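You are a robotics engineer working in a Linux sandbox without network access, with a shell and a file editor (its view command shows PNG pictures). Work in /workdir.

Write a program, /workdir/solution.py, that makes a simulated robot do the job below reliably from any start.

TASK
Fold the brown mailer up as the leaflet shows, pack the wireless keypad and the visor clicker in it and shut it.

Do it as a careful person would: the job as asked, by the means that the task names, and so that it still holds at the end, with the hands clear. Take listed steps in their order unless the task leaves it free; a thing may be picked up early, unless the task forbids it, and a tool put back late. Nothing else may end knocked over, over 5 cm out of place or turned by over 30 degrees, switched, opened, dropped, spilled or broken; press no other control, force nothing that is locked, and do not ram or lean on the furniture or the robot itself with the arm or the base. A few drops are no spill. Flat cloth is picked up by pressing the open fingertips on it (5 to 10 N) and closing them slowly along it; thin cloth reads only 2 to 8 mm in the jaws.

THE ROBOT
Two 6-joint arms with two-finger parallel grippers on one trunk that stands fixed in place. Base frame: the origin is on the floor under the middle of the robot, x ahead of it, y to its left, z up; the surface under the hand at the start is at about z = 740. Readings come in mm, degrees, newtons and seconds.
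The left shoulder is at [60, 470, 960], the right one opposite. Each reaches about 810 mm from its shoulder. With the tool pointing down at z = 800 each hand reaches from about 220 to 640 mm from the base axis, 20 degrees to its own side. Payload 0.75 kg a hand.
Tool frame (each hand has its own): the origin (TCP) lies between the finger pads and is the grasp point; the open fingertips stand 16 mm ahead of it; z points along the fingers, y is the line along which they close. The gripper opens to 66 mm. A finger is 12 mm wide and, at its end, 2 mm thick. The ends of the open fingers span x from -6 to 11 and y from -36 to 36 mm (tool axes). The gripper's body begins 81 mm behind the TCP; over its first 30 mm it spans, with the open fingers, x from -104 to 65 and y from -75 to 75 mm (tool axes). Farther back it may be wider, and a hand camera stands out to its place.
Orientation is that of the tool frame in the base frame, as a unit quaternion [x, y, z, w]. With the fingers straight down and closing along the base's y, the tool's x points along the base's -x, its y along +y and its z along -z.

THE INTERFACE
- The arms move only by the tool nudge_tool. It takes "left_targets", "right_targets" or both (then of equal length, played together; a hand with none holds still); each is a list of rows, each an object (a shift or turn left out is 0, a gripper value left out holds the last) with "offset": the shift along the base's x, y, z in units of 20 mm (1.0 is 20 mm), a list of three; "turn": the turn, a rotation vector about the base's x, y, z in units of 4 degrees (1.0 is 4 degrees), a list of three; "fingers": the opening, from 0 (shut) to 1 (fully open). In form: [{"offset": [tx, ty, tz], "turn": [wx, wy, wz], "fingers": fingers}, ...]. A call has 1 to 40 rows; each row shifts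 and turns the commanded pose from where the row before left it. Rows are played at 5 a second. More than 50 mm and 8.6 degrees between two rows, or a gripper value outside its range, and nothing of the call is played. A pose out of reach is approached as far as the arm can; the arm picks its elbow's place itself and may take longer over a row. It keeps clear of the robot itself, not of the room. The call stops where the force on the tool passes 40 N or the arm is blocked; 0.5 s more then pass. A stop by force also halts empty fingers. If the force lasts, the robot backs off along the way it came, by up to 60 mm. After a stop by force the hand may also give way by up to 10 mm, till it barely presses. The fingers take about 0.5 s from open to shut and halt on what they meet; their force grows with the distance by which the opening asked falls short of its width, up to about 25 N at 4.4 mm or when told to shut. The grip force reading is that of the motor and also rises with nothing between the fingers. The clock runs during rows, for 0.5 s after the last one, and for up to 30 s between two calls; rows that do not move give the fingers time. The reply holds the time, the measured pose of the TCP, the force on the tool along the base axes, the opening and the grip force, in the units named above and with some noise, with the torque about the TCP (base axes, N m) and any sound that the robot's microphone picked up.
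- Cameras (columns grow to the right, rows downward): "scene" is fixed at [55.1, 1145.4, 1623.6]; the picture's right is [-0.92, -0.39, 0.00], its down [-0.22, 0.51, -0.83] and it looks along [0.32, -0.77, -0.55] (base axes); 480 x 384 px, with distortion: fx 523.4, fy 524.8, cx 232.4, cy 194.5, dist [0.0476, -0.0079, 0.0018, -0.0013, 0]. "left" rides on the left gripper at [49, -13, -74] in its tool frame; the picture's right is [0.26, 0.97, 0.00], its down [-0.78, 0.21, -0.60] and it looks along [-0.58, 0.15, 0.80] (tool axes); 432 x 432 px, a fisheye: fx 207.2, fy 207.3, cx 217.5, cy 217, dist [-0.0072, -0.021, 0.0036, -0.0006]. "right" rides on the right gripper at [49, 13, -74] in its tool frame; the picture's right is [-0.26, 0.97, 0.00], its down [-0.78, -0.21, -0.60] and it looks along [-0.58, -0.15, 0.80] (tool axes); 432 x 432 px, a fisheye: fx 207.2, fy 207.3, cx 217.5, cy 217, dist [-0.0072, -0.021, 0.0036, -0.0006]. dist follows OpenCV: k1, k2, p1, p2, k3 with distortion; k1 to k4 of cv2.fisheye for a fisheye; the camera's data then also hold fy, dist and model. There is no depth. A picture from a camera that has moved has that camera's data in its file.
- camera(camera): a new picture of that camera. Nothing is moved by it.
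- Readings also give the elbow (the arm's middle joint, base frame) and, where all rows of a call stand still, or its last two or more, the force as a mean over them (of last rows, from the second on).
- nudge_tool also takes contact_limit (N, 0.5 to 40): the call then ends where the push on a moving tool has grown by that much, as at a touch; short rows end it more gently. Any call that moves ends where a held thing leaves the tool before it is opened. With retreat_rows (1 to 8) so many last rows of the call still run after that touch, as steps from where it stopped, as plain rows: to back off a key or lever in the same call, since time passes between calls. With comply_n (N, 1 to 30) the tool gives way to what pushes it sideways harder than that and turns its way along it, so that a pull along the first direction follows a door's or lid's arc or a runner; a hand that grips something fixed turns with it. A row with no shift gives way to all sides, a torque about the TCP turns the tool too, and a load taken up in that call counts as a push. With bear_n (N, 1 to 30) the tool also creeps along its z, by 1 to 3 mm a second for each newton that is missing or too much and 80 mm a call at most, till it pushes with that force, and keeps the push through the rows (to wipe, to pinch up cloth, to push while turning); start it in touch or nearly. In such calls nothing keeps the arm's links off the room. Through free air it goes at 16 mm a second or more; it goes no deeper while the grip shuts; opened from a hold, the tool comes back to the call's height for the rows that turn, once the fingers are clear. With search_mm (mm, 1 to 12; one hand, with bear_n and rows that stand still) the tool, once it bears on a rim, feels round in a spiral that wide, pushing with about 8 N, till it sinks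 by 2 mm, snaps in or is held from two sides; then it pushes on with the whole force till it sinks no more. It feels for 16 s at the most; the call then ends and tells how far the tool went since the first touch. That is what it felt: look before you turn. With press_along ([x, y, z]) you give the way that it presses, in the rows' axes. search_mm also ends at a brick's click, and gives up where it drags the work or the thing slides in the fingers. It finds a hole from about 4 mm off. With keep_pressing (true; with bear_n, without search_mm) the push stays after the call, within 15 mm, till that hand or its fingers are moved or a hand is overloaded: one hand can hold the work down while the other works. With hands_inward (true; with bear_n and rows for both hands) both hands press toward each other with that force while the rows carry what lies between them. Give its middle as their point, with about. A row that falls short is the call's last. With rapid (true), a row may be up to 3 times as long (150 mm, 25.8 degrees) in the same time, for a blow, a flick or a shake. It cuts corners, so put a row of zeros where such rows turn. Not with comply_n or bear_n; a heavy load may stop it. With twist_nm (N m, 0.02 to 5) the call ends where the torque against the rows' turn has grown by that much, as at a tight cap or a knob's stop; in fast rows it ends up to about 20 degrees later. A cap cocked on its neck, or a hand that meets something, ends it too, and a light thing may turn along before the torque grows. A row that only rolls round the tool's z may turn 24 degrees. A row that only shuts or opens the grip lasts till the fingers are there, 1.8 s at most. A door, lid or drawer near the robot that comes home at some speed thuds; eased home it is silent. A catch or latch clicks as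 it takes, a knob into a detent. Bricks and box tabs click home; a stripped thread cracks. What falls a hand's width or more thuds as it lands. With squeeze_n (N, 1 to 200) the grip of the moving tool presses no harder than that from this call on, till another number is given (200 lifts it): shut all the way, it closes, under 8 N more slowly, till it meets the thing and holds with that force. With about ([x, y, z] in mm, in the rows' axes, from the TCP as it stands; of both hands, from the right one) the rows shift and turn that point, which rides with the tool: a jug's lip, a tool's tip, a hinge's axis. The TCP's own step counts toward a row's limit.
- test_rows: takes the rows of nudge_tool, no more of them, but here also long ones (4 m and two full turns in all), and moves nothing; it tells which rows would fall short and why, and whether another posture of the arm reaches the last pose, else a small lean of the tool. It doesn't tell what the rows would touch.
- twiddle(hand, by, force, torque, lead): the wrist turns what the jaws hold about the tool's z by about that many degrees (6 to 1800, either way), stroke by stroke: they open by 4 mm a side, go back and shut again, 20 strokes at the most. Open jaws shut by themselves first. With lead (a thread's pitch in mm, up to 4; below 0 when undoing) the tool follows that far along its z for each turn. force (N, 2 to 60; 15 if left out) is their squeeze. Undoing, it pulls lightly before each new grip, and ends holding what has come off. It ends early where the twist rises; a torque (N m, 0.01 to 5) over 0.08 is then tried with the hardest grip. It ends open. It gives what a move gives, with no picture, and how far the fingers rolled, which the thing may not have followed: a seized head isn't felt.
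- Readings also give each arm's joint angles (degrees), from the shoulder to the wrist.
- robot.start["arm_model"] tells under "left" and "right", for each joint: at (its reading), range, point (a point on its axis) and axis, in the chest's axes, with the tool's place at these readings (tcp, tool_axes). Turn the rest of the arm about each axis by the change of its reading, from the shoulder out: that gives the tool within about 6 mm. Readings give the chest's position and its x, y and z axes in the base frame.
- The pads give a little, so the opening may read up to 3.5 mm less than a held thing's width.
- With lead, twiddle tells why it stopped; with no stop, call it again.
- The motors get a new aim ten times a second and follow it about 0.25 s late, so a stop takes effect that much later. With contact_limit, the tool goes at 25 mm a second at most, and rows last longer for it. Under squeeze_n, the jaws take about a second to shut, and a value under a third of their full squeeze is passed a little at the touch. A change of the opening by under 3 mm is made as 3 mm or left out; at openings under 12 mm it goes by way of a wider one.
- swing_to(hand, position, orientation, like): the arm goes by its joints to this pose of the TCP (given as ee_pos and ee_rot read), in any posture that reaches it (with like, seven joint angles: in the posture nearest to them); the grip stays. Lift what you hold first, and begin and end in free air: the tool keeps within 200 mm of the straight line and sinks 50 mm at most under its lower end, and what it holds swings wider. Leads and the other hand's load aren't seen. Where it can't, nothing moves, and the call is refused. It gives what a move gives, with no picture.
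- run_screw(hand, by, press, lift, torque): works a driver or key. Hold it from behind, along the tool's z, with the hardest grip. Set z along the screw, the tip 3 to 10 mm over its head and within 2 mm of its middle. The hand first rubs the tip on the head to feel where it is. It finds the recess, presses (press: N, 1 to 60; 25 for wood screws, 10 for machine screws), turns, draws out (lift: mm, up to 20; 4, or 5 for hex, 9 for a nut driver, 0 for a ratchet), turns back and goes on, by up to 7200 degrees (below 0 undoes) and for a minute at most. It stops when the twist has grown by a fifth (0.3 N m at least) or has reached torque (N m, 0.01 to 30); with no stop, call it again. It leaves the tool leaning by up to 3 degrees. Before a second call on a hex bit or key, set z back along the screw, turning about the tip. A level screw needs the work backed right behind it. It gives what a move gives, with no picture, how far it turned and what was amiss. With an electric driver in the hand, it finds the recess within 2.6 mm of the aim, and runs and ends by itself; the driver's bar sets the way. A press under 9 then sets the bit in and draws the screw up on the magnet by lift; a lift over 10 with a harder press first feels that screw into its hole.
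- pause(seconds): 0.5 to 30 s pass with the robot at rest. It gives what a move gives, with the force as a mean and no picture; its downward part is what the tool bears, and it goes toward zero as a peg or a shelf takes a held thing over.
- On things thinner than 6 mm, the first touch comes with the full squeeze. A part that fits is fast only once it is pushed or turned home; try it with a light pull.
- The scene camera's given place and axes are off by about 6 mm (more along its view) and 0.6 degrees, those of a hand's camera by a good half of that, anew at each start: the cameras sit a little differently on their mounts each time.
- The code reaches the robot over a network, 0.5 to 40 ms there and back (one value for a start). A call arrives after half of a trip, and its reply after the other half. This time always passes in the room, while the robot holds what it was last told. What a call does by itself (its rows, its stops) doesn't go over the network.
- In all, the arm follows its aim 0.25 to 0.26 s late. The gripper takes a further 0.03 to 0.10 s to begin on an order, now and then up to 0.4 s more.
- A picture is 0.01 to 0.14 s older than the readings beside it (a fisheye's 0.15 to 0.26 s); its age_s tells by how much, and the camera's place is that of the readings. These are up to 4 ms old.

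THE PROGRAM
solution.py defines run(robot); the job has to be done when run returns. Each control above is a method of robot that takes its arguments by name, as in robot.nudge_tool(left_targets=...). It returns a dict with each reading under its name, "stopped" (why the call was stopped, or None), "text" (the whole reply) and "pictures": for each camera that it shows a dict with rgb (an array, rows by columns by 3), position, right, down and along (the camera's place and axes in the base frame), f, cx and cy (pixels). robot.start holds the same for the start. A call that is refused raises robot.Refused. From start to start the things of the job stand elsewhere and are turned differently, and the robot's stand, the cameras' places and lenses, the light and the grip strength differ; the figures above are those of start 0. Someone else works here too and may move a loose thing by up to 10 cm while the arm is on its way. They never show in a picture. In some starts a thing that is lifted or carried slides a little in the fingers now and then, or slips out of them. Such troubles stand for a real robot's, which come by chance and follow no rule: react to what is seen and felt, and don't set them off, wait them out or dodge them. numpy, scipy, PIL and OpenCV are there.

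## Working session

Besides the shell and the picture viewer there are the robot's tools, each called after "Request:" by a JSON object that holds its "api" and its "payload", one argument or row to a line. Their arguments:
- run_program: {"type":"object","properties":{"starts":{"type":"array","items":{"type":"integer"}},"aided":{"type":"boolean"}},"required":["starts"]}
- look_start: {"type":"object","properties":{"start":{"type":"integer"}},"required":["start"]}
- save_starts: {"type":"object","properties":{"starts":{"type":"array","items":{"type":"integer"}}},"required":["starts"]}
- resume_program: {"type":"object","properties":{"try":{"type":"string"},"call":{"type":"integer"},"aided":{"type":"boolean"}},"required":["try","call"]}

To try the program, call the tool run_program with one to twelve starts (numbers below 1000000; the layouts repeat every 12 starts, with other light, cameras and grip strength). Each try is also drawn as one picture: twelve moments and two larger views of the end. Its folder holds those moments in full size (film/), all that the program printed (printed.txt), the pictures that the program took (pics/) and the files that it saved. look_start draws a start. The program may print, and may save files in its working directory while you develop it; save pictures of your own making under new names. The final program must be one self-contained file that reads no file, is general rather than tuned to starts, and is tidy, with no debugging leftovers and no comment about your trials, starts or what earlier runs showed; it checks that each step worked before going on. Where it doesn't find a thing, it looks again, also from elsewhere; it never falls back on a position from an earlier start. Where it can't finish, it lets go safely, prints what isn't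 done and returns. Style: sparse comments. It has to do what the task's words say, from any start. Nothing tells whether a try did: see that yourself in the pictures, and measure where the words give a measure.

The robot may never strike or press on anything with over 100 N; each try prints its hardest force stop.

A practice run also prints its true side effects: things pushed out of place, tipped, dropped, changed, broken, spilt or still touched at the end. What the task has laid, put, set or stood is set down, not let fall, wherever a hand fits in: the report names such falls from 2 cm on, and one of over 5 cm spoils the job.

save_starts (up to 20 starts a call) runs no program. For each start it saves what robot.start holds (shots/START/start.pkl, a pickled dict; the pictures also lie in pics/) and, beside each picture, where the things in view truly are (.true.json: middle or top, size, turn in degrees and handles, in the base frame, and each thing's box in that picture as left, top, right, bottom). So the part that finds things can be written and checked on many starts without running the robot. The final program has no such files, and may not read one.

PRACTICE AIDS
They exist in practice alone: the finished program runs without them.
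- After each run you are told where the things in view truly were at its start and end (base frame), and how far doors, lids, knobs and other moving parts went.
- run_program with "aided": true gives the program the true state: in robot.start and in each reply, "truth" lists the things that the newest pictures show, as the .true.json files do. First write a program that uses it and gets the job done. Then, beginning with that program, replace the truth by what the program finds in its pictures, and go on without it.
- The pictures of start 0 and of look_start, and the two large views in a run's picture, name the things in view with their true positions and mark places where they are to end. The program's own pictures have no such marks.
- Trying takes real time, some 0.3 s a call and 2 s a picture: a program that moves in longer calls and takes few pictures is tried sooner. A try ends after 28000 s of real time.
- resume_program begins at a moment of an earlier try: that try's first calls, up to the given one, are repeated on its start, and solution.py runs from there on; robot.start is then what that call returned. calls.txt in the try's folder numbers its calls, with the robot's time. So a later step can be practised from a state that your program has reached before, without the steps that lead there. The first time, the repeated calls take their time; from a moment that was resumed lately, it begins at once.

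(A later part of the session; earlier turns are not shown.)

```bash
cd /workdir; sed -n '/^911 /,/^929 /p' runs/080_start123/forces.txt | cut -c1-62,110-200; echo; sed -n '/^74[3-9] /,/^762 /p' runs/080_start123/forces.txt | cut -c1-62,110-200; for r in 080_start121 080_start122 080_start130 079_start111; do grep -E "draw|choose" runs/$r/log.txt | head -5;  grep -B8 -A2 "draw_near>bear>press" runs/$r/forces.txt | cut -c1-62,110-200 | head -11; done; cat dev/off.py | head -30
```

```text
911 1473 nudge l [642.6  74.2 774.4] F [ 3.  -0.3  1.2] 3 w 0. w 65.8 bear>reach>settle>send>play
912 1474 nudge l [639.7  73.4 770.4] F [-4.9  1.5  3.4] 6 w 0. w 65.8 bear>reach>settle>send>play
913 1475 nudge l [639.1  73.5 769.8] F [ 1.3 -1.8 -0.6] 2 w 0. w 65.8 bear>reach>settle>send>play
914 1476 nudge l [642.8  72.8 775.2] F [-0.4  0.4 -3.4] 3 w 0.65.8 bear>reach>settle>send>play
915 1476 nudge l [644.8  73.2 778.8] F [12.5 -6.  -6.7] 15 w 00 w 65.8 bear>reach>settle>send>play
916 1477 nudge l [642.   74.  774.6] F [ 6.6 -2.6 -1.3] 7 w 0. w 65.8 bear>reach>settle>send>play
917 1478 nudge l [639.5  75.1 770.2] F [ 2.8 -1.4  3.6] 5 w 0. w 65.8 touch>follow>run>send>play
918 1479 nudge l [639.5  74.8 770.2] F [-0.7  0.9  5.1] 5 w 0. w 65.8 touch>follow>run>send>play
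919 1479 nudge l [639.7  74.7 770.1] F [-3.6  2.3  7.4] 9 w 0. w 65.8 touch>follow>run>send>play
920 1480 nudge l [640.1  74.4 770.1] F [-9.   4.4  9.8] 14 w 01 w 65.8 touch>follow>run>send>play
921 1481 nudge l [640.   74.7 769.9] F [ 9.  -3.1  8.6] 13 w 01 w 65.8 draw_near>bear>press>send>play
922 1485 nudge l [543.7 171.5 770.2] F [ 6.4 -3.3 -5.7] 9 w 0. w 65.8 move>follow>run>send>play
923 1486 nudge l [543.9 172.8 769.7] F [ 1.5 -0.5 -0.3] 2 w 0. w 65.8 draw_near>let_go>press>send>play
924 1488 nudge l [547.7 173.6 796.2] F [ 6.7 -1.4 -6.4] 9 w 0. w 65.8 move>follow>run>send>play
925 1490 nudge l [547.  173.9 796.4] F [ 6.2 -2.9 -5.4] 9 w 651 w 65.8 put_in>pick>grip>send>play
926 1494 nudge l [557.1 162.5 826.5] F [-5.6  3.9  0.5] 7 w 650 w 65.8 pick>travel>run>send>play
927 1495 nudge l [559.2 159.9 831.7] F [ 7.6 -4.6 -2.6] 9 w 651 w 65.8 put_in>pick>settle>send>play
928 1496 nudge l [559.6 159.7 831.8] F [ 5.7 -3.5 -0.8] 7 w 651 w 65.8 put_in>pick>settle>send>play
933 1498 nudge l [560.8 158.6 835.8] F [-8.2  5.9 -0.1] 10 w 6 1 w 65.8 recover>back_off>press>send>play
934 1499 nudge l [561.  158.6 836.2] F [-7.2  4.4 -2.5] 9 w 651 w 65.8 recover>back_off>grip>send>play
935 1501 nudge l [552.7 156.  875.7] F [-0.1 -1.2 -4.3] 4 w 650 w 65.8 move>follow>run>send>play
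939 1508 nudge l [305.6 216.6 960.2] F [ 7.  -3.5  0. ] 8 w 651 w 65.8 look_from>travel>run>send>play
940 1511 nudge l [264.9  74.4 979.2] F [-2.3  8.7 -2.6] 9 w 650 w 65.8 look_from>travel>run>send>play
942 1514 nudge l [306.4 215.4 958.2] F [ 6.6 -3.6  0.3] 8 w 651 w 65.8 look_from>travel>run>send>play
946 1516 nudge l [306.2 215.7 958.1] F [ 5.1 -3.8 -0.3] 6 w 651 w 65.8 pack>see_inside>grip>send>play
951 1528 nudge l [349.8  17.7 870.3] F [ 0.6 -1.6  2.9] 3 w 651 w 65.8 see_inside>travel>run>send>play
952 1529 nudge l [350.   18.2 868.8] F [ 1.1 -1.1  3.6] 4 w 651 w 65.8 see_inside>travel>run>send>play
957 1531 nudge l [339.2  -4.5 875.2] F [-4.7 10.6 -1. ] 12 w 6 0 w 65.8 see_inside>travel>run>send>play
962 1534 nudge l [338.4  43.3 875.3] F [  4.9 -10.9  -1.1] 12  0 w 65.8 see_inside>travel>run>send>play
967 1544 nudge l [548.9 118.6 994.7] F [ 0.  -0.6  3.1] 3 w 651 w 65.8 look_from>travel>run>send>play
968 1546 nudge l [585.7 115.9 896.4] F [-2.1 -0.9  2.9] 4 w 651 w 65.8 look_from>travel>run>send>play
970 1550 nudge l [623.  107.2 827.1] F [ 1.1 -0.6  1.8] 2 w 650 w 65.8 look_from>travel>run>send>play
972 1552 nudge l [622.9 108.4 824.9] F [-3.4  0.7  2.1] 4 w 0.65.8 bear>reach>grip>send>play
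973 1554 nudge l [640.8  76.  802.8] F [-10.4   6.3   3.1] 13 2] 0 w 65.8 reach>travel>run>send>play
974 1555 nudge l [642.3  74.2 774.2] F [-10.4   5.5   3.9] 12 3] 1 w 65.8 move>follow>run>send>play
975 1556 nudge l [642.9  73.2 773. ] F [-2.2  1.8  3.6] 5 w 0. w 65.8 bear>reach>settle>send>play
976 1557 nudge l [638.4  70.5 771.4] F [11.5 -5.6 -6.8] 14 w 00 w 65.8 bear>reach>settle>send>play
977 1558 nudge l [640.5  73.  771.9] F [ 2.6 -2.4 -2.4] 4 w 0. w 65.8 bear>reach>settle>send>play
978 1559 nudge l [641.   72.7 772.7] F [ 0.9 -0.6 -1.8] 2 w 0. w 65.8 bear>reach>settle>send>play
979 1560 nudge l [641.1  72.7 772.9] F [-0.6 -0.6 -2.1] 2 w 0. w 65.8 bear>reach>settle>send>play
980 1560 nudge l [640.8  72.8 772.7] F [ 2.3 -1.6 -1.6] 3 w 0. w 65.8 bear>reach>settle>send>play
981 1561 nudge l [642.9  71.6 776.3] F [-11.    4.4   3.6] 12  ] 1 w 65.8 touch>follow>run>send>play
982 1562 nudge l [641.4  73.5 769.6] F [-0.9  0.4  9.4] 9 w 0. w 65.8 draw_near>bear>press>send>play
983 1567 nudge l [543.1 168.3 771.9] F [ 6.9 -3.1 -6.5] 10 w 0 65.8 move>follow>run>send>play
984 1568 nudge l [543.8 168.9 772.4] F [-1.7  0.7 -0.3] 2 w 0.65.8 draw_near>let_go>press>send>play
985 1569 nudge l [544.9 170.2 793.4] F [ 6.9 -2.  -6.5] 10 w 01 w 65.8 move>follow>run>send>play
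986 1571 nudge l [544.6 172.  792.6] F [ 5.  -1.8 -5.2] 7 w 651 w 65.8 put_in>pick>grip>send>play
987 1575 nudge l [557.4 163.3 832.2] F [-11.1   8.8  -0.5] 14 .1] 0 w 65.8 pick>travel>run>send>play
988 1576 nudge l [559.4 159.5 830.3] F [-0.2  0.3  1.2] 1 w 651 w 65.8 put_in>pick>settle>send>play
989 1577 nudge l [558.7 160.  829.2] F [10.2 -7.   0.6] 12 w 6 1 w 65.8 put_in>pick>settle>send>play
991 1582 nudge l [620.9 108.5 820.1] F [10.1 -4.4 -5.8] 12 w 6 0 w 65.8 look_from>travel>run>send>play
993 1588 nudge l [582.8 117.9 895.6] F [ 0.8 -0.1 -3.3] 3 w 651 w 65.8 look_from>travel>run>send>play
995 1590 nudge l [583.5 117.9 898.1] F [ 5.5 -2.6 -3. ] 7 w 0. w 65.8 bear>reach>grip>send>play
996 1594 nudge l [644.2  72.3 806.5] F [-6.9  4.4  5.6] 10 w 01 w 65.8 reach>travel>run>send>play
997 1596 nudge l [643.7  73.3 776. ] F [-9.3  4.1  5.5] 12 w 00 w 65.8 move>follow>run>send>play
998 1597 nudge l [641.3  71.1 773.8] F [-4.4  2.2  3.4] 6 w 0. w 65.8 bear>reach>settle>send>play
999 1598 nudge l [644.7  68.1 781.2] F [ 3.8 -1.2 -4.2] 6 w 0. w 65.8 bear>reach>settle>send>play
1000 1599 nudge l [643.6  68.3 780.1] F [10.1 -4.3 -6.7] 13 w  1 w 65.8 bear>reach>settle>send>play
1001 1600 nudge l [639.7  70.2 775.3] F [ 9.6 -5.5 -6.5] 13 w  0 w 65.8 bear>reach>settle>send>play
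1002 1600 nudge l [639.9  70.  775.7] F [ 4.2 -2.  -1.5] 5 w 0 65.8 bear>reach>settle>send>play
1003 1601 nudge l [639.8  70.3 773. ] F [-6.9  4.   4.1] 9 w 0 65.8 touch>follow>run>send>play
1004 1602 nudge l [640.5  69.9 772.1] F [-9.   3.7  6.5] 12 w w 65.8 touch>follow>run>send>play
1005 1602 nudge l [640.9  69.8 772.1] F [-4.4  1.6  5.2] 7 w 00 w 65.8 touch>follow>run>send>play
1006 1603 nudge l [641.2  69.7 772. ] F [-4.7  2.8  5. ] 7 w 0 65.8 touch>follow>run>send>play
1007 1604 nudge l [641.   69.8 771.9] F [ 6.  -2.9  7.7] 10 w  1 w 65.8 draw_near>bear>press>send>play
1008 1608 nudge l [537.8 169.3 767.5] F [ 7.7 -3.8 -5.7] 10 w  1 w 65.8 move>follow>run>send>play
1009 1610 nudge l [537.8 170.7 767.9] F [ 3.7 -0.5 -2.5] 4 w 01 w 65.8 draw_near>let_go>press>send>play
1010 1611 nudge l [534.9 170.7 790.3] F [ 6.2 -2.5 -6.3] 9 w 00 w 65.8 move>follow>run>send>play
1011 1613 nudge l [534.9 171.8 791.1] F [ 4.  -1.4 -6.1] 7 w 6 1 w 65.8 put_in>pick>grip>send>play
1012 1618 nudge l [558.4 163.3 827.5] F [-8.4  5.7  0.7] 10 w ] 1 w 65.8 pick>travel>run>send>play
1013 1619 nudge l [557.2 161.4 829.4] F [10.1 -7.1 -2.9] 13 w ] 1 w 65.8 put_in>pick>settle>send>play
1014 1620 nudge l [557.6 161.1 829.8] F [-1.4  0.8 -0.8] 2 w 6 1 w 65.8 put_in>pick>settle>send>play
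1019 1621 nudge l [557.7 162.2 830.5] F [-5.4  4.2 -1.6] 7 w 6 2 w 65.8 recover>back_off>press>send>play
1020 1623 nudge l [557.7 162.1 830.8] F [-4.8  3.9 -2.8] 7 w 6 2 w 65.8 recover>back_off>grip>send>play
1021 1625 nudge l [551.9 157.4 878.5] F [ 1.6 -0.4 -4.1] 4 w 6 1 w 65.8 move>follow>run>send>play
1025 1631 nudge l [302.1 217.4 958.8] F [ 6.5 -4.   0. ] 8 w 6 1 w 65.8 look_from>travel>run>send>play
1026 1634 nudge l [268.5  74.1 981.4] F [-2.9  8.8 -2.4] 10 w ] 1 w 65.8 look_from>travel>run>send>play
1028 1638 nudge l [304.9 217.3 958.3] F [ 5.  -2.8 -0.7] 6 w 6 2 w 65.8 look_from>travel>run>send>play
1032 1640 nudge l [304.8 217.6 958.3] F [ 5.9 -2.8 -0.5] 7 w 6w 65.8 pack>see_inside>grip>send>play
1037 1650 nudge l [349.5  20.8 867.4] F [ 0.7 -2.2  2.6] 3 w 6w 65.8 see_inside>travel>run>send>play
1038 1650 nudge l [349.3  21.  865.7] F [ 0.3 -2.3  2.4] 3 w 6 2 w 65.8 see_inside>travel>run>send>play
1043 1654 nudge l [338.2  -5.1 873.4] F [-4.4 10.7 -1.1] 12 w ] 0 w 65.8 see_inside>travel>run>send>play
1048 1657 nudge l [339.9  43.9 873.9] F [ 5.  -9.6 -1.9] 11 w ] 1 w 65.8 see_inside>travel>run>send>play
1053 1669 nudge l [548.1 120.2 994. ] F [ 1.  -0.8  3.4] 4 w 6 1 w 65.8 look_from>travel>run>send>play
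1054 1671 nudge l [583.8 118.  897.5] F [ 0.6 -0.4  2.7] 3 w 6 1 w 65.8 look_from>travel>run>send>play
1056 1677 nudge l [621.9 110.2 820.5] F [ 0.7 -0.1  2.3] 2 w 6 1 w 65.8 look_from>travel>run>send>play
1058 1683 nudge l [583.8 118.  892.2] F [ 0.5  0.8 -3.9] 4 w 6 0 w 65.8 look_from>travel>run>send>play
1060 1685 nudge l [584.  117.4 894.4] F [ 3.  -2.4 -2.6] 5 w 00 w 65.8 bear>reach>grip>send>play
1061 1689 nudge l [643.   71.8 808.2] F [-5.1  3.   3.6] 7 w 02 w 65.8 reach>travel>run>send>play
1062 1691 nudge l [642.3  72.7 775.8] F [-9.   4.5  5.7] 12 w w 65.8 move>follow>run>send>play
1063 1692 nudge l [643.2  71.3 776.5] F [-7.3  2.9  3.7] 9 w 01 w 65.8 bear>reach>settle>send>play
1064 1692 nudge l [641.7  70.1 776. ] F [ 1.  -0.6 -0.9] 1 w 01 w 65.8 bear>reach>settle>send>play
1065 1694 nudge l [639.8  69.8 774.4] F [ 7.5 -2.8 -5.1] 9 w 01 w 65.8 bear>reach>settle>send>play
1066 1694 nudge l [640.1  69.4 775.7] F [-1.9  1.4 -0.6] 2 w 01 w 65.8 bear>reach>settle>send>play
1067 1695 nudge l [639.8  69.5 774.7] F [-5.5  4.   0.9] 7 w 01 w 65.8 bear>reach>settle>send>play
1068 1696 nudge l [642.2  68.3 773. ] F [-9.8  3.8  5.3] 12 w  1 w 65.8 touch>follow>run>send>play
1069 1697 nudge l [641.9  68.5 771.8] F [-6.5  3.8  4.7] 9 w 0 65.8 touch>follow>run>send>play
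1070 1697 nudge l [642.1  68.4 771.9] F [-3.7  2.   3.7] 6 w 01 w 65.8 touch>follow>run>send>play
1071 1698 nudge l [642.4  68.2 771.7] F [-7.9  4.2  6.6] 11 w  1 w 65.8 touch>follow>run>send>play
1072 1699 nudge l [642.6  68.1 771.9] F [ 0.6 -0.4  8.3] 8 w 01 w 65.8 draw_near>bear>press>send>play
1073 1703 nudge l [541.5 166.9 766.4] F [ 6.5 -3.3 -5.5] 9 w 01 w 65.8 move>follow>run>send>play
1074 1704 nudge l [540.9 166.9 766.8] F [-2.4  0.5  0.5] 3 w 0 65.8 draw_near>let_go>press>send>play
1075 1706 nudge l [541.1 168.1 789.7] F [ 6.6 -3.1 -6.6] 10 w  1 w 65.8 move>follow>run>send>play
1076 1707 nudge l [540.2 168.8 789.1] F [ 6.2 -2.3 -5.8] 9 w 6 0 w 65.8 put_in>pick>grip>send>play
1077 1713 nudge l [558.1 161.1 829.6] F [-7.4  5.8  1.5] 10 w ] 1 w 65.8 pick>travel>run>send>play
1078 1714 nudge l [558.3 161.1 829.5] F [-2.7  2.4 -0.6] 4 w 6 0 w 65.8 put_in>pick>settle>send>play

743 1257 nudge l [631.5 150.4 838.1] F [-10.8   6.3   1. ] 13 .1] 6 w 65.8 look_from>travel>run>send>play
745 1260 nudge l [632.5 150.  838. ] F [-5.9  3.4  0.8] 7 w 0. w 65.8 bear>reach>grip>send>play
746 1261 nudge l [653.3 140.7 804.4] F [-15.5   8.3   1.4] 18  ] 5 w 65.8 reach>travel>run>send>play
747 1262 nudge l [653.7 140.5 776.6] F [-3.4  1.5  2.7] 5 w 0. w 65.8 move>follow>run>send>play
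748 1263 nudge l [655.3 138.7 780.3] F [ 3.4 -1.1 -1.7] 4 w 0. w 65.8 bear>reach>settle>send>play
749 1264 nudge l [655.6 138.  781.2] F [11.5 -6.4 -1.9] 13 w 04 w 65.8 bear>reach>settle>send>play
750 1265 nudge l [655.3 138.2 778.4] F [15.4 -7.7 -2.7] 17 w 03 w 65.8 bear>reach>settle>send>play
751 1266 nudge l [650.3 141.  775.9] F [-9.5  5.7  0.7] 11 w 04 w 65.8 bear>reach>settle>send>play
752 1267 nudge l [654.3 138.7 778.7] F [ 0.3 -0.9 -2.1] 2 w 0. w 65.8 bear>reach>settle>send>play
753 1268 nudge l [657.4 137.  784.8] F [-10.6   6.    0.8] 12 8] 5 w 65.8 bear>reach>settle>send>play
754 1268 nudge l [657.7 136.8 773.8] F [-1.7  0.7  2.7] 3 w 0. w 65.8 touch>follow>run>send>play
755 1269 nudge l [656.5 137.9 768.4] F [-11.1   5.9   2. ] 13  ] 4 w 65.8 touch>follow>run>send>play
756 1270 nudge l [656.5 137.9 768.4] F [-0.5 -1.   2.1] 2 w 0. w 65.8 touch>follow>run>send>play
757 1271 nudge l [656.8 137.7 768.1] F [0.2 0.3 2.4] 2 w 0.0 |65.8 touch>follow>run>send>play
758 1271 nudge l [656.7 137.7 765.5] F [-0.4  1.5  2.5] 3 w 0. w 65.8 touch>follow>run>send>play
759 1272 nudge l [656.9 137.6 764.6] F [0.4 0.2 2.6] 3 w 0.0 |65.8 touch>follow>run>send>play
760 1273 nudge l [656.  138.2 761.7] F [ 1.6 -1.1  2.4] 3 w 0. w 65.8 touch>follow>run>send>play
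761 1274 nudge l [656.  138.  761.1] F [ 2.7 -0.3  1.9] 3 w 0. w 65.8 touch>follow>run>send>play
765 1275 nudge l [656.5 137.6 760.7] F [-6.1  3.1  0.1] 7 w 0. w 65.8 recover>back_off>press>send>play
766 1276 nudge l [656.5 137.4 761. ] F [-2.5  0.7 -0.6] 3 w 0. w 65.8 recover>back_off>grip>send>play
767 1278 nudge l [632.  151.5 800.3] F [13.  -7.  -3.6] 15 w 02 w 65.8 move>follow>run>send>play
771 1284 nudge l [302.2 216.4 955.1] F [ 6.  -4.7 -0.4] 8 w 0. w 65.8 look_from>travel>run>send>play
772 1286 nudge l [301.8 216.6 955.5] F [-3.6  0.6 -1.5] 4 w 653 w 65.8 park>look_from>grip>send>play
773 1289 nudge l [267.3  70.7 983.3] F [-1.7  6.3 -1.3] 7 w 652 w 65.8 look_from>travel>run>send>play
775 1293 nudge l [303.  215.7 957.1] F [ 5.3 -3.8 -0.9] 7 w 652 w 65.8 look_from>travel>run>send>play
779 1295 nudge l [303.4 216.1 957.4] F [ 5.7 -4.9 -0.8] 8 w 652 w 65.8 pack>see_inside>grip>send>play
784 1305 nudge l [348.8  14.9 865.7] F [ 0.7 -2.   1.9] 3 w 651 w 65.8 see_inside>travel>run>send>play
785 1306 nudge l [348.9  15.5 864.2] F [ 0.7 -2.2  3.2] 4 w 651 w 65.8 see_inside>travel>run>send>play
790 1308 nudge l [340.3  -6.7 876.3] F [-5.2 10.4 -1.3] 12 w 6 1 w 65.8 see_inside>travel>run>send>play
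795 1311 nudge l [337.3  41.  872.8] F [  4.9 -10.3  -1.3] 11 .6] 1 w 65.8 see_inside>travel>run>send>play
800 1321 nudge l [560.5 173.6 949. ] F [ 1.1 -1.1  4.1] 4 w 651 w 65.8 look_from>travel>run>send>play
801 1323 nudge l [586.4 175.  895.7] F [-7.3  4.2  1.2] 9 w 651 w 65.8 look_from>travel>run>send>play
806 1325 nudge l [587.8 174.4 900.2] F [-7.1  3.6 -1.9] 8 w 651 w 65.8 recover>back_off>press>send>play
807 1326 nudge l [588.  174.3 900.5] F [-7.   4.  -1.2] 8 w 651 w 65.8 recover>back_off>grip>send>play
808 1328 nudge l [567.3 188.1 938. ] F [ 9.5 -5.6 -1. ] 11 w 6 2 w 65.8 move>follow>run>send>play
812 1333 nudge l [305.1 215.4 956.6] F [ 7.3 -2.7 -1.4] 8 w 651 w 65.8 look_from>travel>run>send>play
813 1336 nudge l [266.9  72.  982.9] F [-2.5  6.  -1.1] 7 w 651 w 65.8 look_from>travel>run>send>play
815 1340 nudge l [305.1 213.7 959.5] F [ 6.3 -2.9  0.2] 7 w 651 w 65.8 look_from>travel>run>send>play
819 1342 nudge l [305.  214.  959.4] F [ 5.3 -3.7 -1. ] 7 w 65 65.8 pack>see_inside>grip>send>play
824 1352 nudge l [347.2  15.9 865.6] F [ 0.8 -1.9  2.5] 3 w 65 65.8 see_inside>travel>run>send>play
825 1352 nudge l [347.4  15.3 864.6] F [ 0.6 -2.1  2.9] 4 w 651 w 65.8 see_inside>travel>run>send>play
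830 1355 nudge l [338.9  -7.2 874.8] F [-4.8 11.7 -1.1] 13 w 6 0 w 65.8 see_inside>travel>run>send>play
835 1358 nudge l [339.8  42.6 876.1] F [ 4.5 -9.1 -1.4] 10 w 6 1 w 65.8 see_inside>travel>run>send>play
840 1368 nudge l [547.9 119.4 994.1] F [ 0.6 -1.8  3.1] 4 w 651 w 65.8 look_from>travel>run>send>play
841 1370 nudge l [583.6 114.1 896.9] F [ 2.5 -1.9  3.1] 4 w 651 w 65.8 look_from>travel>run>send>play
< truncated lines 153-212 >
...k_from>travel>run>send>play
942 1514 nudge l [306.4 215.4 958.2] F [ 6.6 -3.6  0.3] 8 w 651 w 65.8 look_from>travel>run>send>play
946 1516 nudge l [306.2 215.7 958.1] F [ 5.1 -3.8 -0.3] 6 w 651 w 65.8 pack>see_inside>grip>send>play
951 1528 nudge l [349.8  17.7 870.3] F [ 0.6 -1.6  2.9] 3 w 651 w 65.8 see_inside>travel>run>send>play
952 1529 nudge l [350.   18.2 868.8] F [ 1.1 -1.1  3.6] 4 w 651 w 65.8 see_inside>travel>run>send>play
957 1531 nudge l [339.2  -4.5 875.2] F [-4.7 10.6 -1. ] 12 w 6 0 w 65.8 see_inside>travel>run>send>play
962 1534 nudge l [338.4  43.3 875.3] F [  4.9 -10.9  -1.1] 12  0 w 65.8 see_inside>travel>run>send>play
967 1544 nudge l [548.9 118.6 994.7] F [ 0.  -0.6  3.1] 3 w 651 w 65.8 look_from>travel>run>send>play
968 1546 nudge l [585.7 115.9 896.4] F [-2.1 -0.9  2.9] 4 w 651 w 65.8 look_from>travel>run>send>play
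970 1550 nudge l [623.  107.2 827.1] F [ 1.1 -0.6  1.8] 2 w 650 w 65.8 look_from>travel>run>send>play
972 1552 nudge l [622.9 108.4 824.9] F [-3.4  0.7  2.1] 4 w 0.65.8 bear>reach>grip>send>play
973 1554 nudge l [640.8  76.  802.8] F [-10.4   6.3   3.1] 13 2] 0 w 65.8 reach>travel>run>send>play
974 1555 nudge l [642.3  74.2 774.2] F [-10.4   5.5   3.9] 12 3] 1 w 65.8 move>follow>run>send>play
975 1556 nudge l [642.9  73.2 773. ] F [-2.2  1.8  3.6] 5 w 0. w 65.8 bear>reach>settle>send>play
976 1557 nudge l [638.4  70.5 771.4] F [11.5 -5.6 -6.8] 14 w 00 w 65.8 bear>reach>settle>send>play
977 1558 nudge l [640.5  73.  771.9] F [ 2.6 -2.4 -2.4] 4 w 0. w 65.8 bear>reach>settle>send>play
978 1559 nudge l [641.   72.7 772.7] F [ 0.9 -0.6 -1.8] 2 w 0. w 65.8 bear>reach>settle>send>play
979 1560 nudge l [641.1  72.7 772.9] F [-0.6 -0.6 -2.1] 2 w 0. w 65.8 bear>reach>settle>send>play
980 1560 nudge l [640.8  72.8 772.7] F [ 2.3 -1.6 -1.6] 3 w 0. w 65.8 bear>reach>settle>send>play
981 1561 nudge l [642.9  71.6 776.3] F [-11.    4.4   3.6] 12  ] 1 w 65.8 touch>follow>run>send>play
982 1562 nudge l [641.4  73.5 769.6] F [-0.9  0.4  9.4] 9 w 0. w 65.8 draw_near>bear>press>send>play
983 1567 nudge l [543.1 168.3 771.9] F [ 6.9 -3.1 -6.5] 10 w 0 65.8 move>follow>run>send>play
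984 1568 nudge l [543.8 168.9 772.4] F [-1.7  0.7 -0.3] 2 w 0.65.8 draw_near>let_go>press>send>play
985 1569 nudge l [544.9 170.2 793.4] F [ 6.9 -2.  -6.5] 10 w 01 w 65.8 move>follow>run>send>play
986 1571 nudge l [544.6 172.  792.6] F [ 5.  -1.8 -5.2] 7 w 651 w 65.8 put_in>pick>grip>send>play
987 1575 nudge l [557.4 163.3 832.2] F [-11.1   8.8  -0.5] 14 .1] 0 w 65.8 pick>travel>run>send>play
988 1576 nudge l [559.4 159.5 830.3] F [-0.2  0.3  1.2] 1 w 651 w 65.8 put_in>pick>settle>send>play
989 1577 nudge l [558.7 160.  829.2] F [10.2 -7.   0.6] 12 w 6 1 w 65.8 put_in>pick>settle>send>play
991 1582 nudge l [620.9 108.5 820.1] F [10.1 -4.4 -5.8] 12 w 6 0 w 65.8 look_from>travel>run>send>play
993 1588 nudge l [582.8 117.9 895.6] F [ 0.8 -0.1 -3.3] 3 w 651 w 65.8 look_from>travel>run>send>play
995 1590 nudge l [583.5 117.9 898.1] F [ 5.5 -2.6 -3. ] 7 w 0. w 65.8 bear>reach>grip>send>play
996 1594 nudge l [644.2  72.3 806.5] F [-6.9  4.4  5.6] 10 w 01 w 65.8 reach>travel>run>send>play
997 1596 nudge l [643.7  73.3 776. ] F [-9.3  4.1  5.5] 12 w 00 w 65.8 move>follow>run>send>play
998 1597 nudge l [641.3  71.1 773.8] F [-4.4  2.2  3.4] 6 w 0. w 65.8 bear>reach>settle>send>play
999 1598 nudge l [644.7  68.1 781.2] F [ 3.8 -1.2 -4.2] 6 w 0. w 65.8 bear>reach>settle>send>play
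1000 1599 nudge l [643.6  68.3 780.1] F [10.1 -4.3 -6.7] 13 w  1 w 65.8 bear>reach>settle>send>play
1001 1600 nudge l [639.7  70.2 775.3] F [ 9.6 -5.5 -6.5] 13 w  0 w 65.8 bear>reach>settle>send>play
1002 1600 nudge l [639.9  70.  775.7] F [ 4.2 -2.  -1.5] 5 w 0 65.8 bear>reach>settle>send>play
1003 1601 nudge l [639.8  70.3 773. ] F [-6.9  4.   4.1] 9 w 0 65.8 touch>follow>run>send>play
1004 1602 nudge l [640.5  69.9 772.1] F [-9.   3.7  6.5] 12 w w 65.8 touch>follow>run>send>play
1005 1602 nudge l [640.9  69.8 772.1] F [-4.4  1.6  5.2] 7 w 00 w 65.8 touch>follow>run>send>play
1006 1603 nudge l [641.2  69.7 772. ] F [-4.7  2.8  5. ] 7 w 0 65.8 touch>follow>run>send>play
1007 1604 nudge l [641.   69.8 771.9] F [ 6.  -2.9  7.7] 10 w  1 w 65.8 draw_near>bear>press>send>play
1008 1608 nudge l [537.8 169.3 767.5] F [ 7.7 -3.8 -5.7] 10 w  1 w 65.8 move>follow>run>send>play
1009 1610 nudge l [537.8 170.7 767.9] F [ 3.7 -0.5 -2.5] 4 w 01 w 65.8 draw_near>let_go>press>send>play
1010 1611 nudge l [534.9 170.7 790.3] F [ 6.2 -2.5 -6.3] 9 w 00 w 65.8 move>follow>run>send>play
1011 1613 nudge l [534.9 171.8 791.1] F [ 4.  -1.4 -6.1] 7 w 6 1 w 65.8 put_in>pick>grip>send>play
1012 1618 nudge l [558.4 163.3 827.5] F [-8.4  5.7  0.7] 10 w ] 1 w 65.8 pick>travel>run>send>play
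1013 1619 nudge l [557.2 161.4 829.4] F [10.1 -7.1 -2.9] 13 w ] 1 w 65.8 put_in>pick>settle>send>play
1014 1620 nudge l [557.6 161.1 829.8] F [-1.4  0.8 -0.8] 2 w 6 1 w 65.8 put_in>pick>settle>send>play
1019 1621 nudge l [557.7 162.2 830.5] F [-5.4  4.2 -1.6] 7 w 6 2 w 65.8 recover>back_off>press>send>play
1020 1623 nudge l [557.7 162.1 830.8] F [-4.8  3.9 -2.8] 7 w 6 2 w 65.8 recover>back_off>grip>send>play
1021 1625 nudge l [551.9 157.4 878.5] F [ 1.6 -0.4 -4.1] 4 w 6 1 w 65.8 move>follow>run>send>play
1025 1631 nudge l [302.1 217.4 958.8] F [ 6.5 -4.   0. ] 8 w 6 1 w 65.8 look_from>travel>run>send>play
1026 1634 nudge l [268.5  74.1 981.4] F [-2.9  8.8 -2.4] 10 w ] 1 w 65.8 look_from>travel>run>send>play
1028 1638 nudge l [304.9 217.3 958.3] F [ 5.  -2.8 -0.7] 6 w 6 2 w 65.8 look_from>travel>run>send>play
1032 1640 nudge l [304.8 217.6 958.3] F [ 5.9 -2.8 -0.5] 7 w 6w 65.8 pack>see_inside>grip>send>play
1037 1650 nudge l [349.5  20.8 867.4] F [ 0.7 -2.2  2.6] 3 w 6w 65.8 see_inside>travel>run>send>play
1038 1650 nudge l [349.3  21.  865.7] F [ 0.3 -2.3  2.4] 3 w 6 2 w 65.8 see_inside>travel>run>send>play
1043 1654 nudge l [338.2  -5.1 873.4] F [-4.4 10.7 -1.1] 12 w ] 0 w 65.8 see_inside>travel>run>send>play
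1048 1657 nudge l [339.9  43.9 873.9] F [ 5.  -9.6 -1.9] 11 w ] 1 w 65.8 see_inside>travel>run>send>play
1053 1669 nudge l [548.1 120.2 994. ] F [ 1.  -0.8  3.4] 4 w 6 1 w 65.8 look_from>travel>run>send>play
1054 1671 nudge l [583.8 118.  897.5] F [ 0.6 -0.4  2.7] 3 w 6 1 w 65.8 look_from>travel>run>send>play
1056 1677 nudge l [621.9 110.2 820.5] F [ 0.7 -0.1  2.3] 2 w 6 1 w 65.8 look_from>travel>run>send>play
1058 1683 nudge l [583.8 118.  892.2] F [ 0.5  0.8 -3.9] 4 w 6 0 w 65.8 look_from>travel>run>send>play
1060 1685 nudge l [584.  117.4 894.4] F [ 3.  -2.4 -2.6] 5 w 00 w 65.8 bear>reach>grip>send>play
1061 1689 nudge l [643.   71.8 808.2] F [-5.1  3.   3.6] 7 w 02 w 65.8 reach>travel>run>send>play
1062 1691 nudge l [642.3  72.7 775.8] F [-9.   4.5  5.7] 12 w w 65.8 move>follow>run>send>play
1063 1692 nudge l [643.2  71.3 776.5] F [-7.3  2.9  3.7] 9 w 01 w 65.8 bear>reach>settle>send>play
1064 1692 nudge l [641.7  70.1 776. ] F [ 1.  -0.6 -0.9] 1 w 01 w 65.8 bear>reach>settle>send>play
1065 1694 nudge l [639.8  69.8 774.4] F [ 7.5 -2.8 -5.1] 9 w 01 w 65.8 bear>reach>settle>send>play
1066 1694 nudge l [640.1  69.4 775.7] F [-1.9  1.4 -0.6] 2 w 01 w 65.8 bear>reach>settle>send>play
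1067 1695 nudge l [639.8  69.5 774.7] F [-5.5  4.   0.9] 7 w 01 w 65.8 bear>reach>settle>send>play
1068 1696 nudge l [642.2  68.3 773. ] F [-9.8  3.8  5.3] 12 w  1 w 65.8 touch>follow>run>send>play
1069 1697 nudge l [641.9  68.5 771.8] F [-6.5  3.8  4.7] 9 w 0 65.8 touch>follow>run>send>play
1070 1697 nudge l [642.1  68.4 771.9] F [-3.7  2.   3.7] 6 w 01 w 65.8 touch>follow>run>send>play
1071 1698 nudge l [642.4  68.2 771.7] F [-7.9  4.2  6.6] 11 w  1 w 65.8 touch>follow>run>send>play
1072 1699 nudge l [642.6  68.1 771.9] F [ 0.6 -0.4  8.3] 8 w 01 w 65.8 draw_near>bear>press>send>play
1073 1703 nudge l [541.5 166.9 766.4] F [ 6.5 -3.3 -5.5] 9 w 01 w 65.8 move>follow>run>send>play
1074 1704 nudge l [540.9 166.9 766.8] F [-2.4  0.5  0.5] 3 w 0 65.8 draw_near>let_go>press>send>play
1075 1706 nudge l [541.1 168.1 789.7] F [ 6.6 -3.1 -6.6] 10 w  1 w 65.8 move>follow>run>send>play
1076 1707 nudge l [540.2 168.8 789.1] F [ 6.2 -2.3 -5.8] 9 w 6 0 w 65.8 put_in>pick>grip>send>play
1077 1713 nudge l [558.1 161.1 829.6] F [-7.4  5.8  1.5] 10 w ] 1 w 65.8 pick>travel>run>send>play
1078 1714 nudge l [558.3 161.1 829.5] F [-2.7  2.4 -0.6] 4 w 6 0 w 65.8 put_in>pick>settle>send>play
  choose left (8, 0, 20) 1.2
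  choose left (30, 0, -25) 17.4
draw clicker [-173.9  -46.6    0. ]
  choose right (-18, 0, 0) 14.1
draw keypad [40.  0.  0.]
767 1269 nudge l [687.1 191.3 782.8] F [ 7.8 -3.5 -2.4] 9 w 0. w 65.6 bear>reach>settle>send>play
768 1270 nudge l [684.6 192.1 778. ] F [ 3.1 -1.8  2.3] 4 w 0.65.6 bear>reach>settle>send>play
769 1271 nudge l [682.6 193.1 771.8] F [-15.2   6.3   2.3] 17 9] 3 w 65.6 bear>reach>settle>send>play
770 1272 nudge l [683.7 192.8 772.4] F [ 5.9 -3.  -1.7] 7 w 0. w 65.6 bear>reach>settle>send>play
771 1272 nudge l [685.7 191.7 773.3] F [-7.7  3.4  1.6] 9 w 0. w 65.6 touch>follow>run>send>play
772 1273 nudge l [685.5 192.  771.9] F [-11.1   4.8   3.6] 13 4] 4 w 65.6 touch>follow>run>send>play
773 1274 nudge l [685.5 192.  771.8] F [-9.8  4.4  5.2] 12 w 03 w 65.6 touch>follow>run>send>play
774 1274 nudge l [685.9 191.9 771.7] F [-13.3   5.    6.6] 16 4] 2 w 65.6 touch>follow>run>send>play
775 1276 nudge l [686.9 191.8 771.5] F [-11.4   5.    8.8] 15 2] 3 w 65.6 draw_near>bear>press>send>play
776 1281 nudge l [518.9 143.5 772.8] F [ 6.6 -4.4 -1.2] 8 w 0. w 65.6 move>follow>run>send>play
777 1282 nudge l [520.1 141.9 774.3] F [-5.1  3.9  0.8] 6 w 0. w 65.6 draw_near>let_go>press>send>play
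  choose left (8, 0, 20) 1.1
draw clicker [-84.9  84.9   0. ]
  choose left ((0, 0), 25, 14, 193) 5.3
  choose left (-35, 63, -24, -45) 3.9
753 1320 nudge l [669.1 201.6 849. ] F [-12.    6.    1.6] 14 .1] 3 w 66.0 look_from>travel>run>send>play
755 1323 nudge l [671.2 201.8 850.6] F [-2.5  1.2  2. ] 3 w 0. w 66.0 bear>reach>grip>send>play
756 1324 nudge l [691.9 192.6 816.9] F [-16.1   7.8   0.3] 18 2] 1 w 66.0 reach>travel>run>send>play
757 1326 nudge l [692.7 192.1 787.4] F [-4.2  1.7  2.4] 5 w 0. w 66.0 move>follow>run>send>play
758 1327 nudge l [693.1 190.4 783.3] F [ 6.1 -2.7  2.2] 7 w 0. w 66.0 bear>reach>settle>send>play
759 1328 nudge l [692.4 191.3 786. ] F [ 9.9 -4.3 -4. ] 12 w 02 w 66.0 bear>reach>settle>send>play
760 1328 nudge l [692.3 191.1 786.1] F [-0.5  1.  -1. ] 2 w 0.66.0 bear>reach>settle>send>play
761 1329 nudge l [693.6 190.  787.5] F [-0.1 -0.4  2.1] 2 w 0. w 66.0 touch>follow>run>send>play
762 1330 nudge l [690.6 191.7 778. ] F [-9.1  3.1  2.2] 10 w 02 w 66.0 draw_near>bear>press>send>play
763 1334 nudge l [607.6 277.3 777.5] F [ 9.6 -3.7 -3.6] 11 w 02 w 66.0 move>follow>run>send>play
764 1335 nudge l [607.4 277.6 777.5] F [-1.9  0.9  0. ] 2 w 0. w 66.0 draw_near>let_go>press>send>play
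  choose left (8, 0, 20) 1.4
draw clicker [-30.  52.   0.]
  choose left ((0, 0), 25, 14, 193) 4.9
  choose left (-35, 63, -18, -45) 3.8
981 1584 nudge l [659.6 222.2 781.9] F [-4.2  0.9  1.7] 5 w 0. w 65.9 bear>reach>settle>send>play
982 1585 nudge l [660.1 222.4 780.5] F [ 3.2 -2.   2. ] 4 w 0. w 65.9 bear>reach>settle>send>play
983 1586 nudge l [660.  222.3 780.1] F [ 1.9 -0.4 -0.3] 2 w 0. w 65.9 bear>reach>settle>send>play
984 1587 nudge l [659.5 222.5 777.5] F [-6.5  2.4  2.5] 7 w 0. w 65.9 touch>follow>run>send>play
985 1588 nudge l [658.8 222.6 775.4] F [-5.8  1.7  2.5] 7 w 0. w 65.9 touch>follow>run>send>play
986 1588 nudge l [658.9 222.9 773.6] F [-8.   3.2  3.1] 9 w 0. w 65.9 touch>follow>run>send>play
987 1589 nudge l [659.6 222.6 773.5] F [-5.5  1.9  4.1] 7 w 0. w 65.9 touch>follow>run>send>play
988 1590 nudge l [660.1 222.5 773.4] F [-7.7  3.7  6. ] 10 w 02 w 65.9 touch>follow>run>send>play
989 1591 nudge l [661.1 222.3 773.2] F [ 2.4 -0.6  8.2] 9 w 0. w 65.9 draw_near>bear>press>send>play
990 1593 nudge l [629.2 272.6 773.2] F [ 9.9 -4.1  1.1] 11 w 02 w 65.9 move>follow>run>send>play
991 1594 nudge l [629.1 273.  773.3] F [-5.2  1.2  0.2] 5 w 0. w 65.9 draw_near>let_go>press>send>play
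draw clicker [-70.7  70.7   0. ]
815 1364 nudge l [654.  140.7 775.2] F [-3.3  0.7  2.5] 4 w 0. w 65.5 move>follow>run>send>play
816 1365 nudge l [654.3 140.7 772.6] F [-13.5   8.2   2.4] 16 2] 4 w 65.5 bear>reach>settle>send>play
817 1366 nudge l [655.4 139.8 778.5] F [ 15.5 -10.9  -4.1] 19 2 w 65.5 bear>reach>settle>send>play
818 1366 nudge l [655.2 139.7 777.8] F [ 4.7 -3.  -1.5] 6 w 0. w 65.5 bear>reach>settle>send>play
819 1367 nudge l [654.4 140.8 772.7] F [-13.8   7.7   2.8] 16 4] 3 w 65.5 touch>follow>run>send>play
820 1368 nudge l [654.  141.1 770.1] F [-14.    7.8   3.9] 16 5] 3 w 65.5 touch>follow>run>send>play
821 1368 nudge l [654.7 140.3 770.1] F [-9.5  5.4  4.5] 12 w 03 w 65.5 touch>follow>run>send>play
822 1369 nudge l [655.2 139.9 770.1] F [-4.1  2.9  3. ] 6 w 0. w 65.5 touch>follow>run>send>play
823 1370 nudge l [655.7 139.8 769.8] F [-5.4  3.3  7.6] 10 w 03 w 65.5 draw_near>bear>press>send>play
824 1374 nudge l [582.1 207.  769.8] F [ 8.8 -5.8 -0.5] 11 w 02 w 65.5 move>follow>run>send>play
825 1375 nudge l [582.2 207.4 770. ] F [ 2.5 -1.6 -1.2] 3 w 0. w 65.5 draw_near>let_go>press>send>play
import sys;sys.path.insert(0,'/workdir/dev')
exec(open('/workdir/dev/lib.py').read());exec(open('/workdir/dev/harness.py').read())
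class Fake:
    start=pickle.load(open('/workdir/shots/55/start.pkl','rb'));Refused=Exception
H=Hands(Fake);W=Folder(H);W.M=on_table(370,-25,-90)
for h in HANDS: H[h].goal=PARK.copy()
def put(h,T,opening=0):
    H[h].goal=H[h].solve(W.placed(T),3);H[h].opening=opening;assert H[h].goal is not None
def detail(h,steps,opening=0,touch=()):
    room=W.room(h)
    for T,st in steps:
        q=H[h].solve(W.placed(T),3)
        if q is None: print(st,'unreachable',H[h].postures(W.placed(T))[:1]);continue
        P=arm_parts(H[h],q,opening);F=W.frames(**st)
        g={n:(gap_to(P[:2],at(F[n],CARD_POINTS[n])),gap_to(P[2:],at(F[n],CARD_POINTS[n]))) for n in PANELS}
        print({ABBR(k):round(v) for k,v in st.items()},'room %.0f'%room(P),'q',q.round(),' '.join(f'{ABBR(n)}:{a:.0f}/{b:.0f}' for n,(a,b) in g.items() if min(a,b)<14))
def rank(h,options,plan,opening=0,touch=(),n=8):
    room=W.room(h);r=sorted([(W.rate(h,plan(o),opening,touch,room),i,o) for i,o in enumerate(options)],key=lambda t:(-t[0],t[1]))
    print(h,' '.join(f'{o}:{g:.0f}' for g,i,o in r[:n]));return r[0][2]
from itertools import product
from scipy.optimize import differential_evolution as de
W.M=on_table(378,-25,-90)
def hold_pose(x,y,t,hd,ro,z=3.): return tip_against(np.array([x,y,z]),-UP,lean(t,hd,ro))
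def design(bounds,make,holder='left',it=20,pop=8,cost=lambda v:0,cap=16):
    """make(v) -> (holder pose, holder touch, [(steps, opening, touch)...])"""
    h=OTHER[holder]
    def score(v,show=False):
        T,ht,strokes=make(v);H[h].goal=PARK;g=30
        if T is not None:
            states=[(T,st) for steps,_,_ in strokes for _,st in steps]
```

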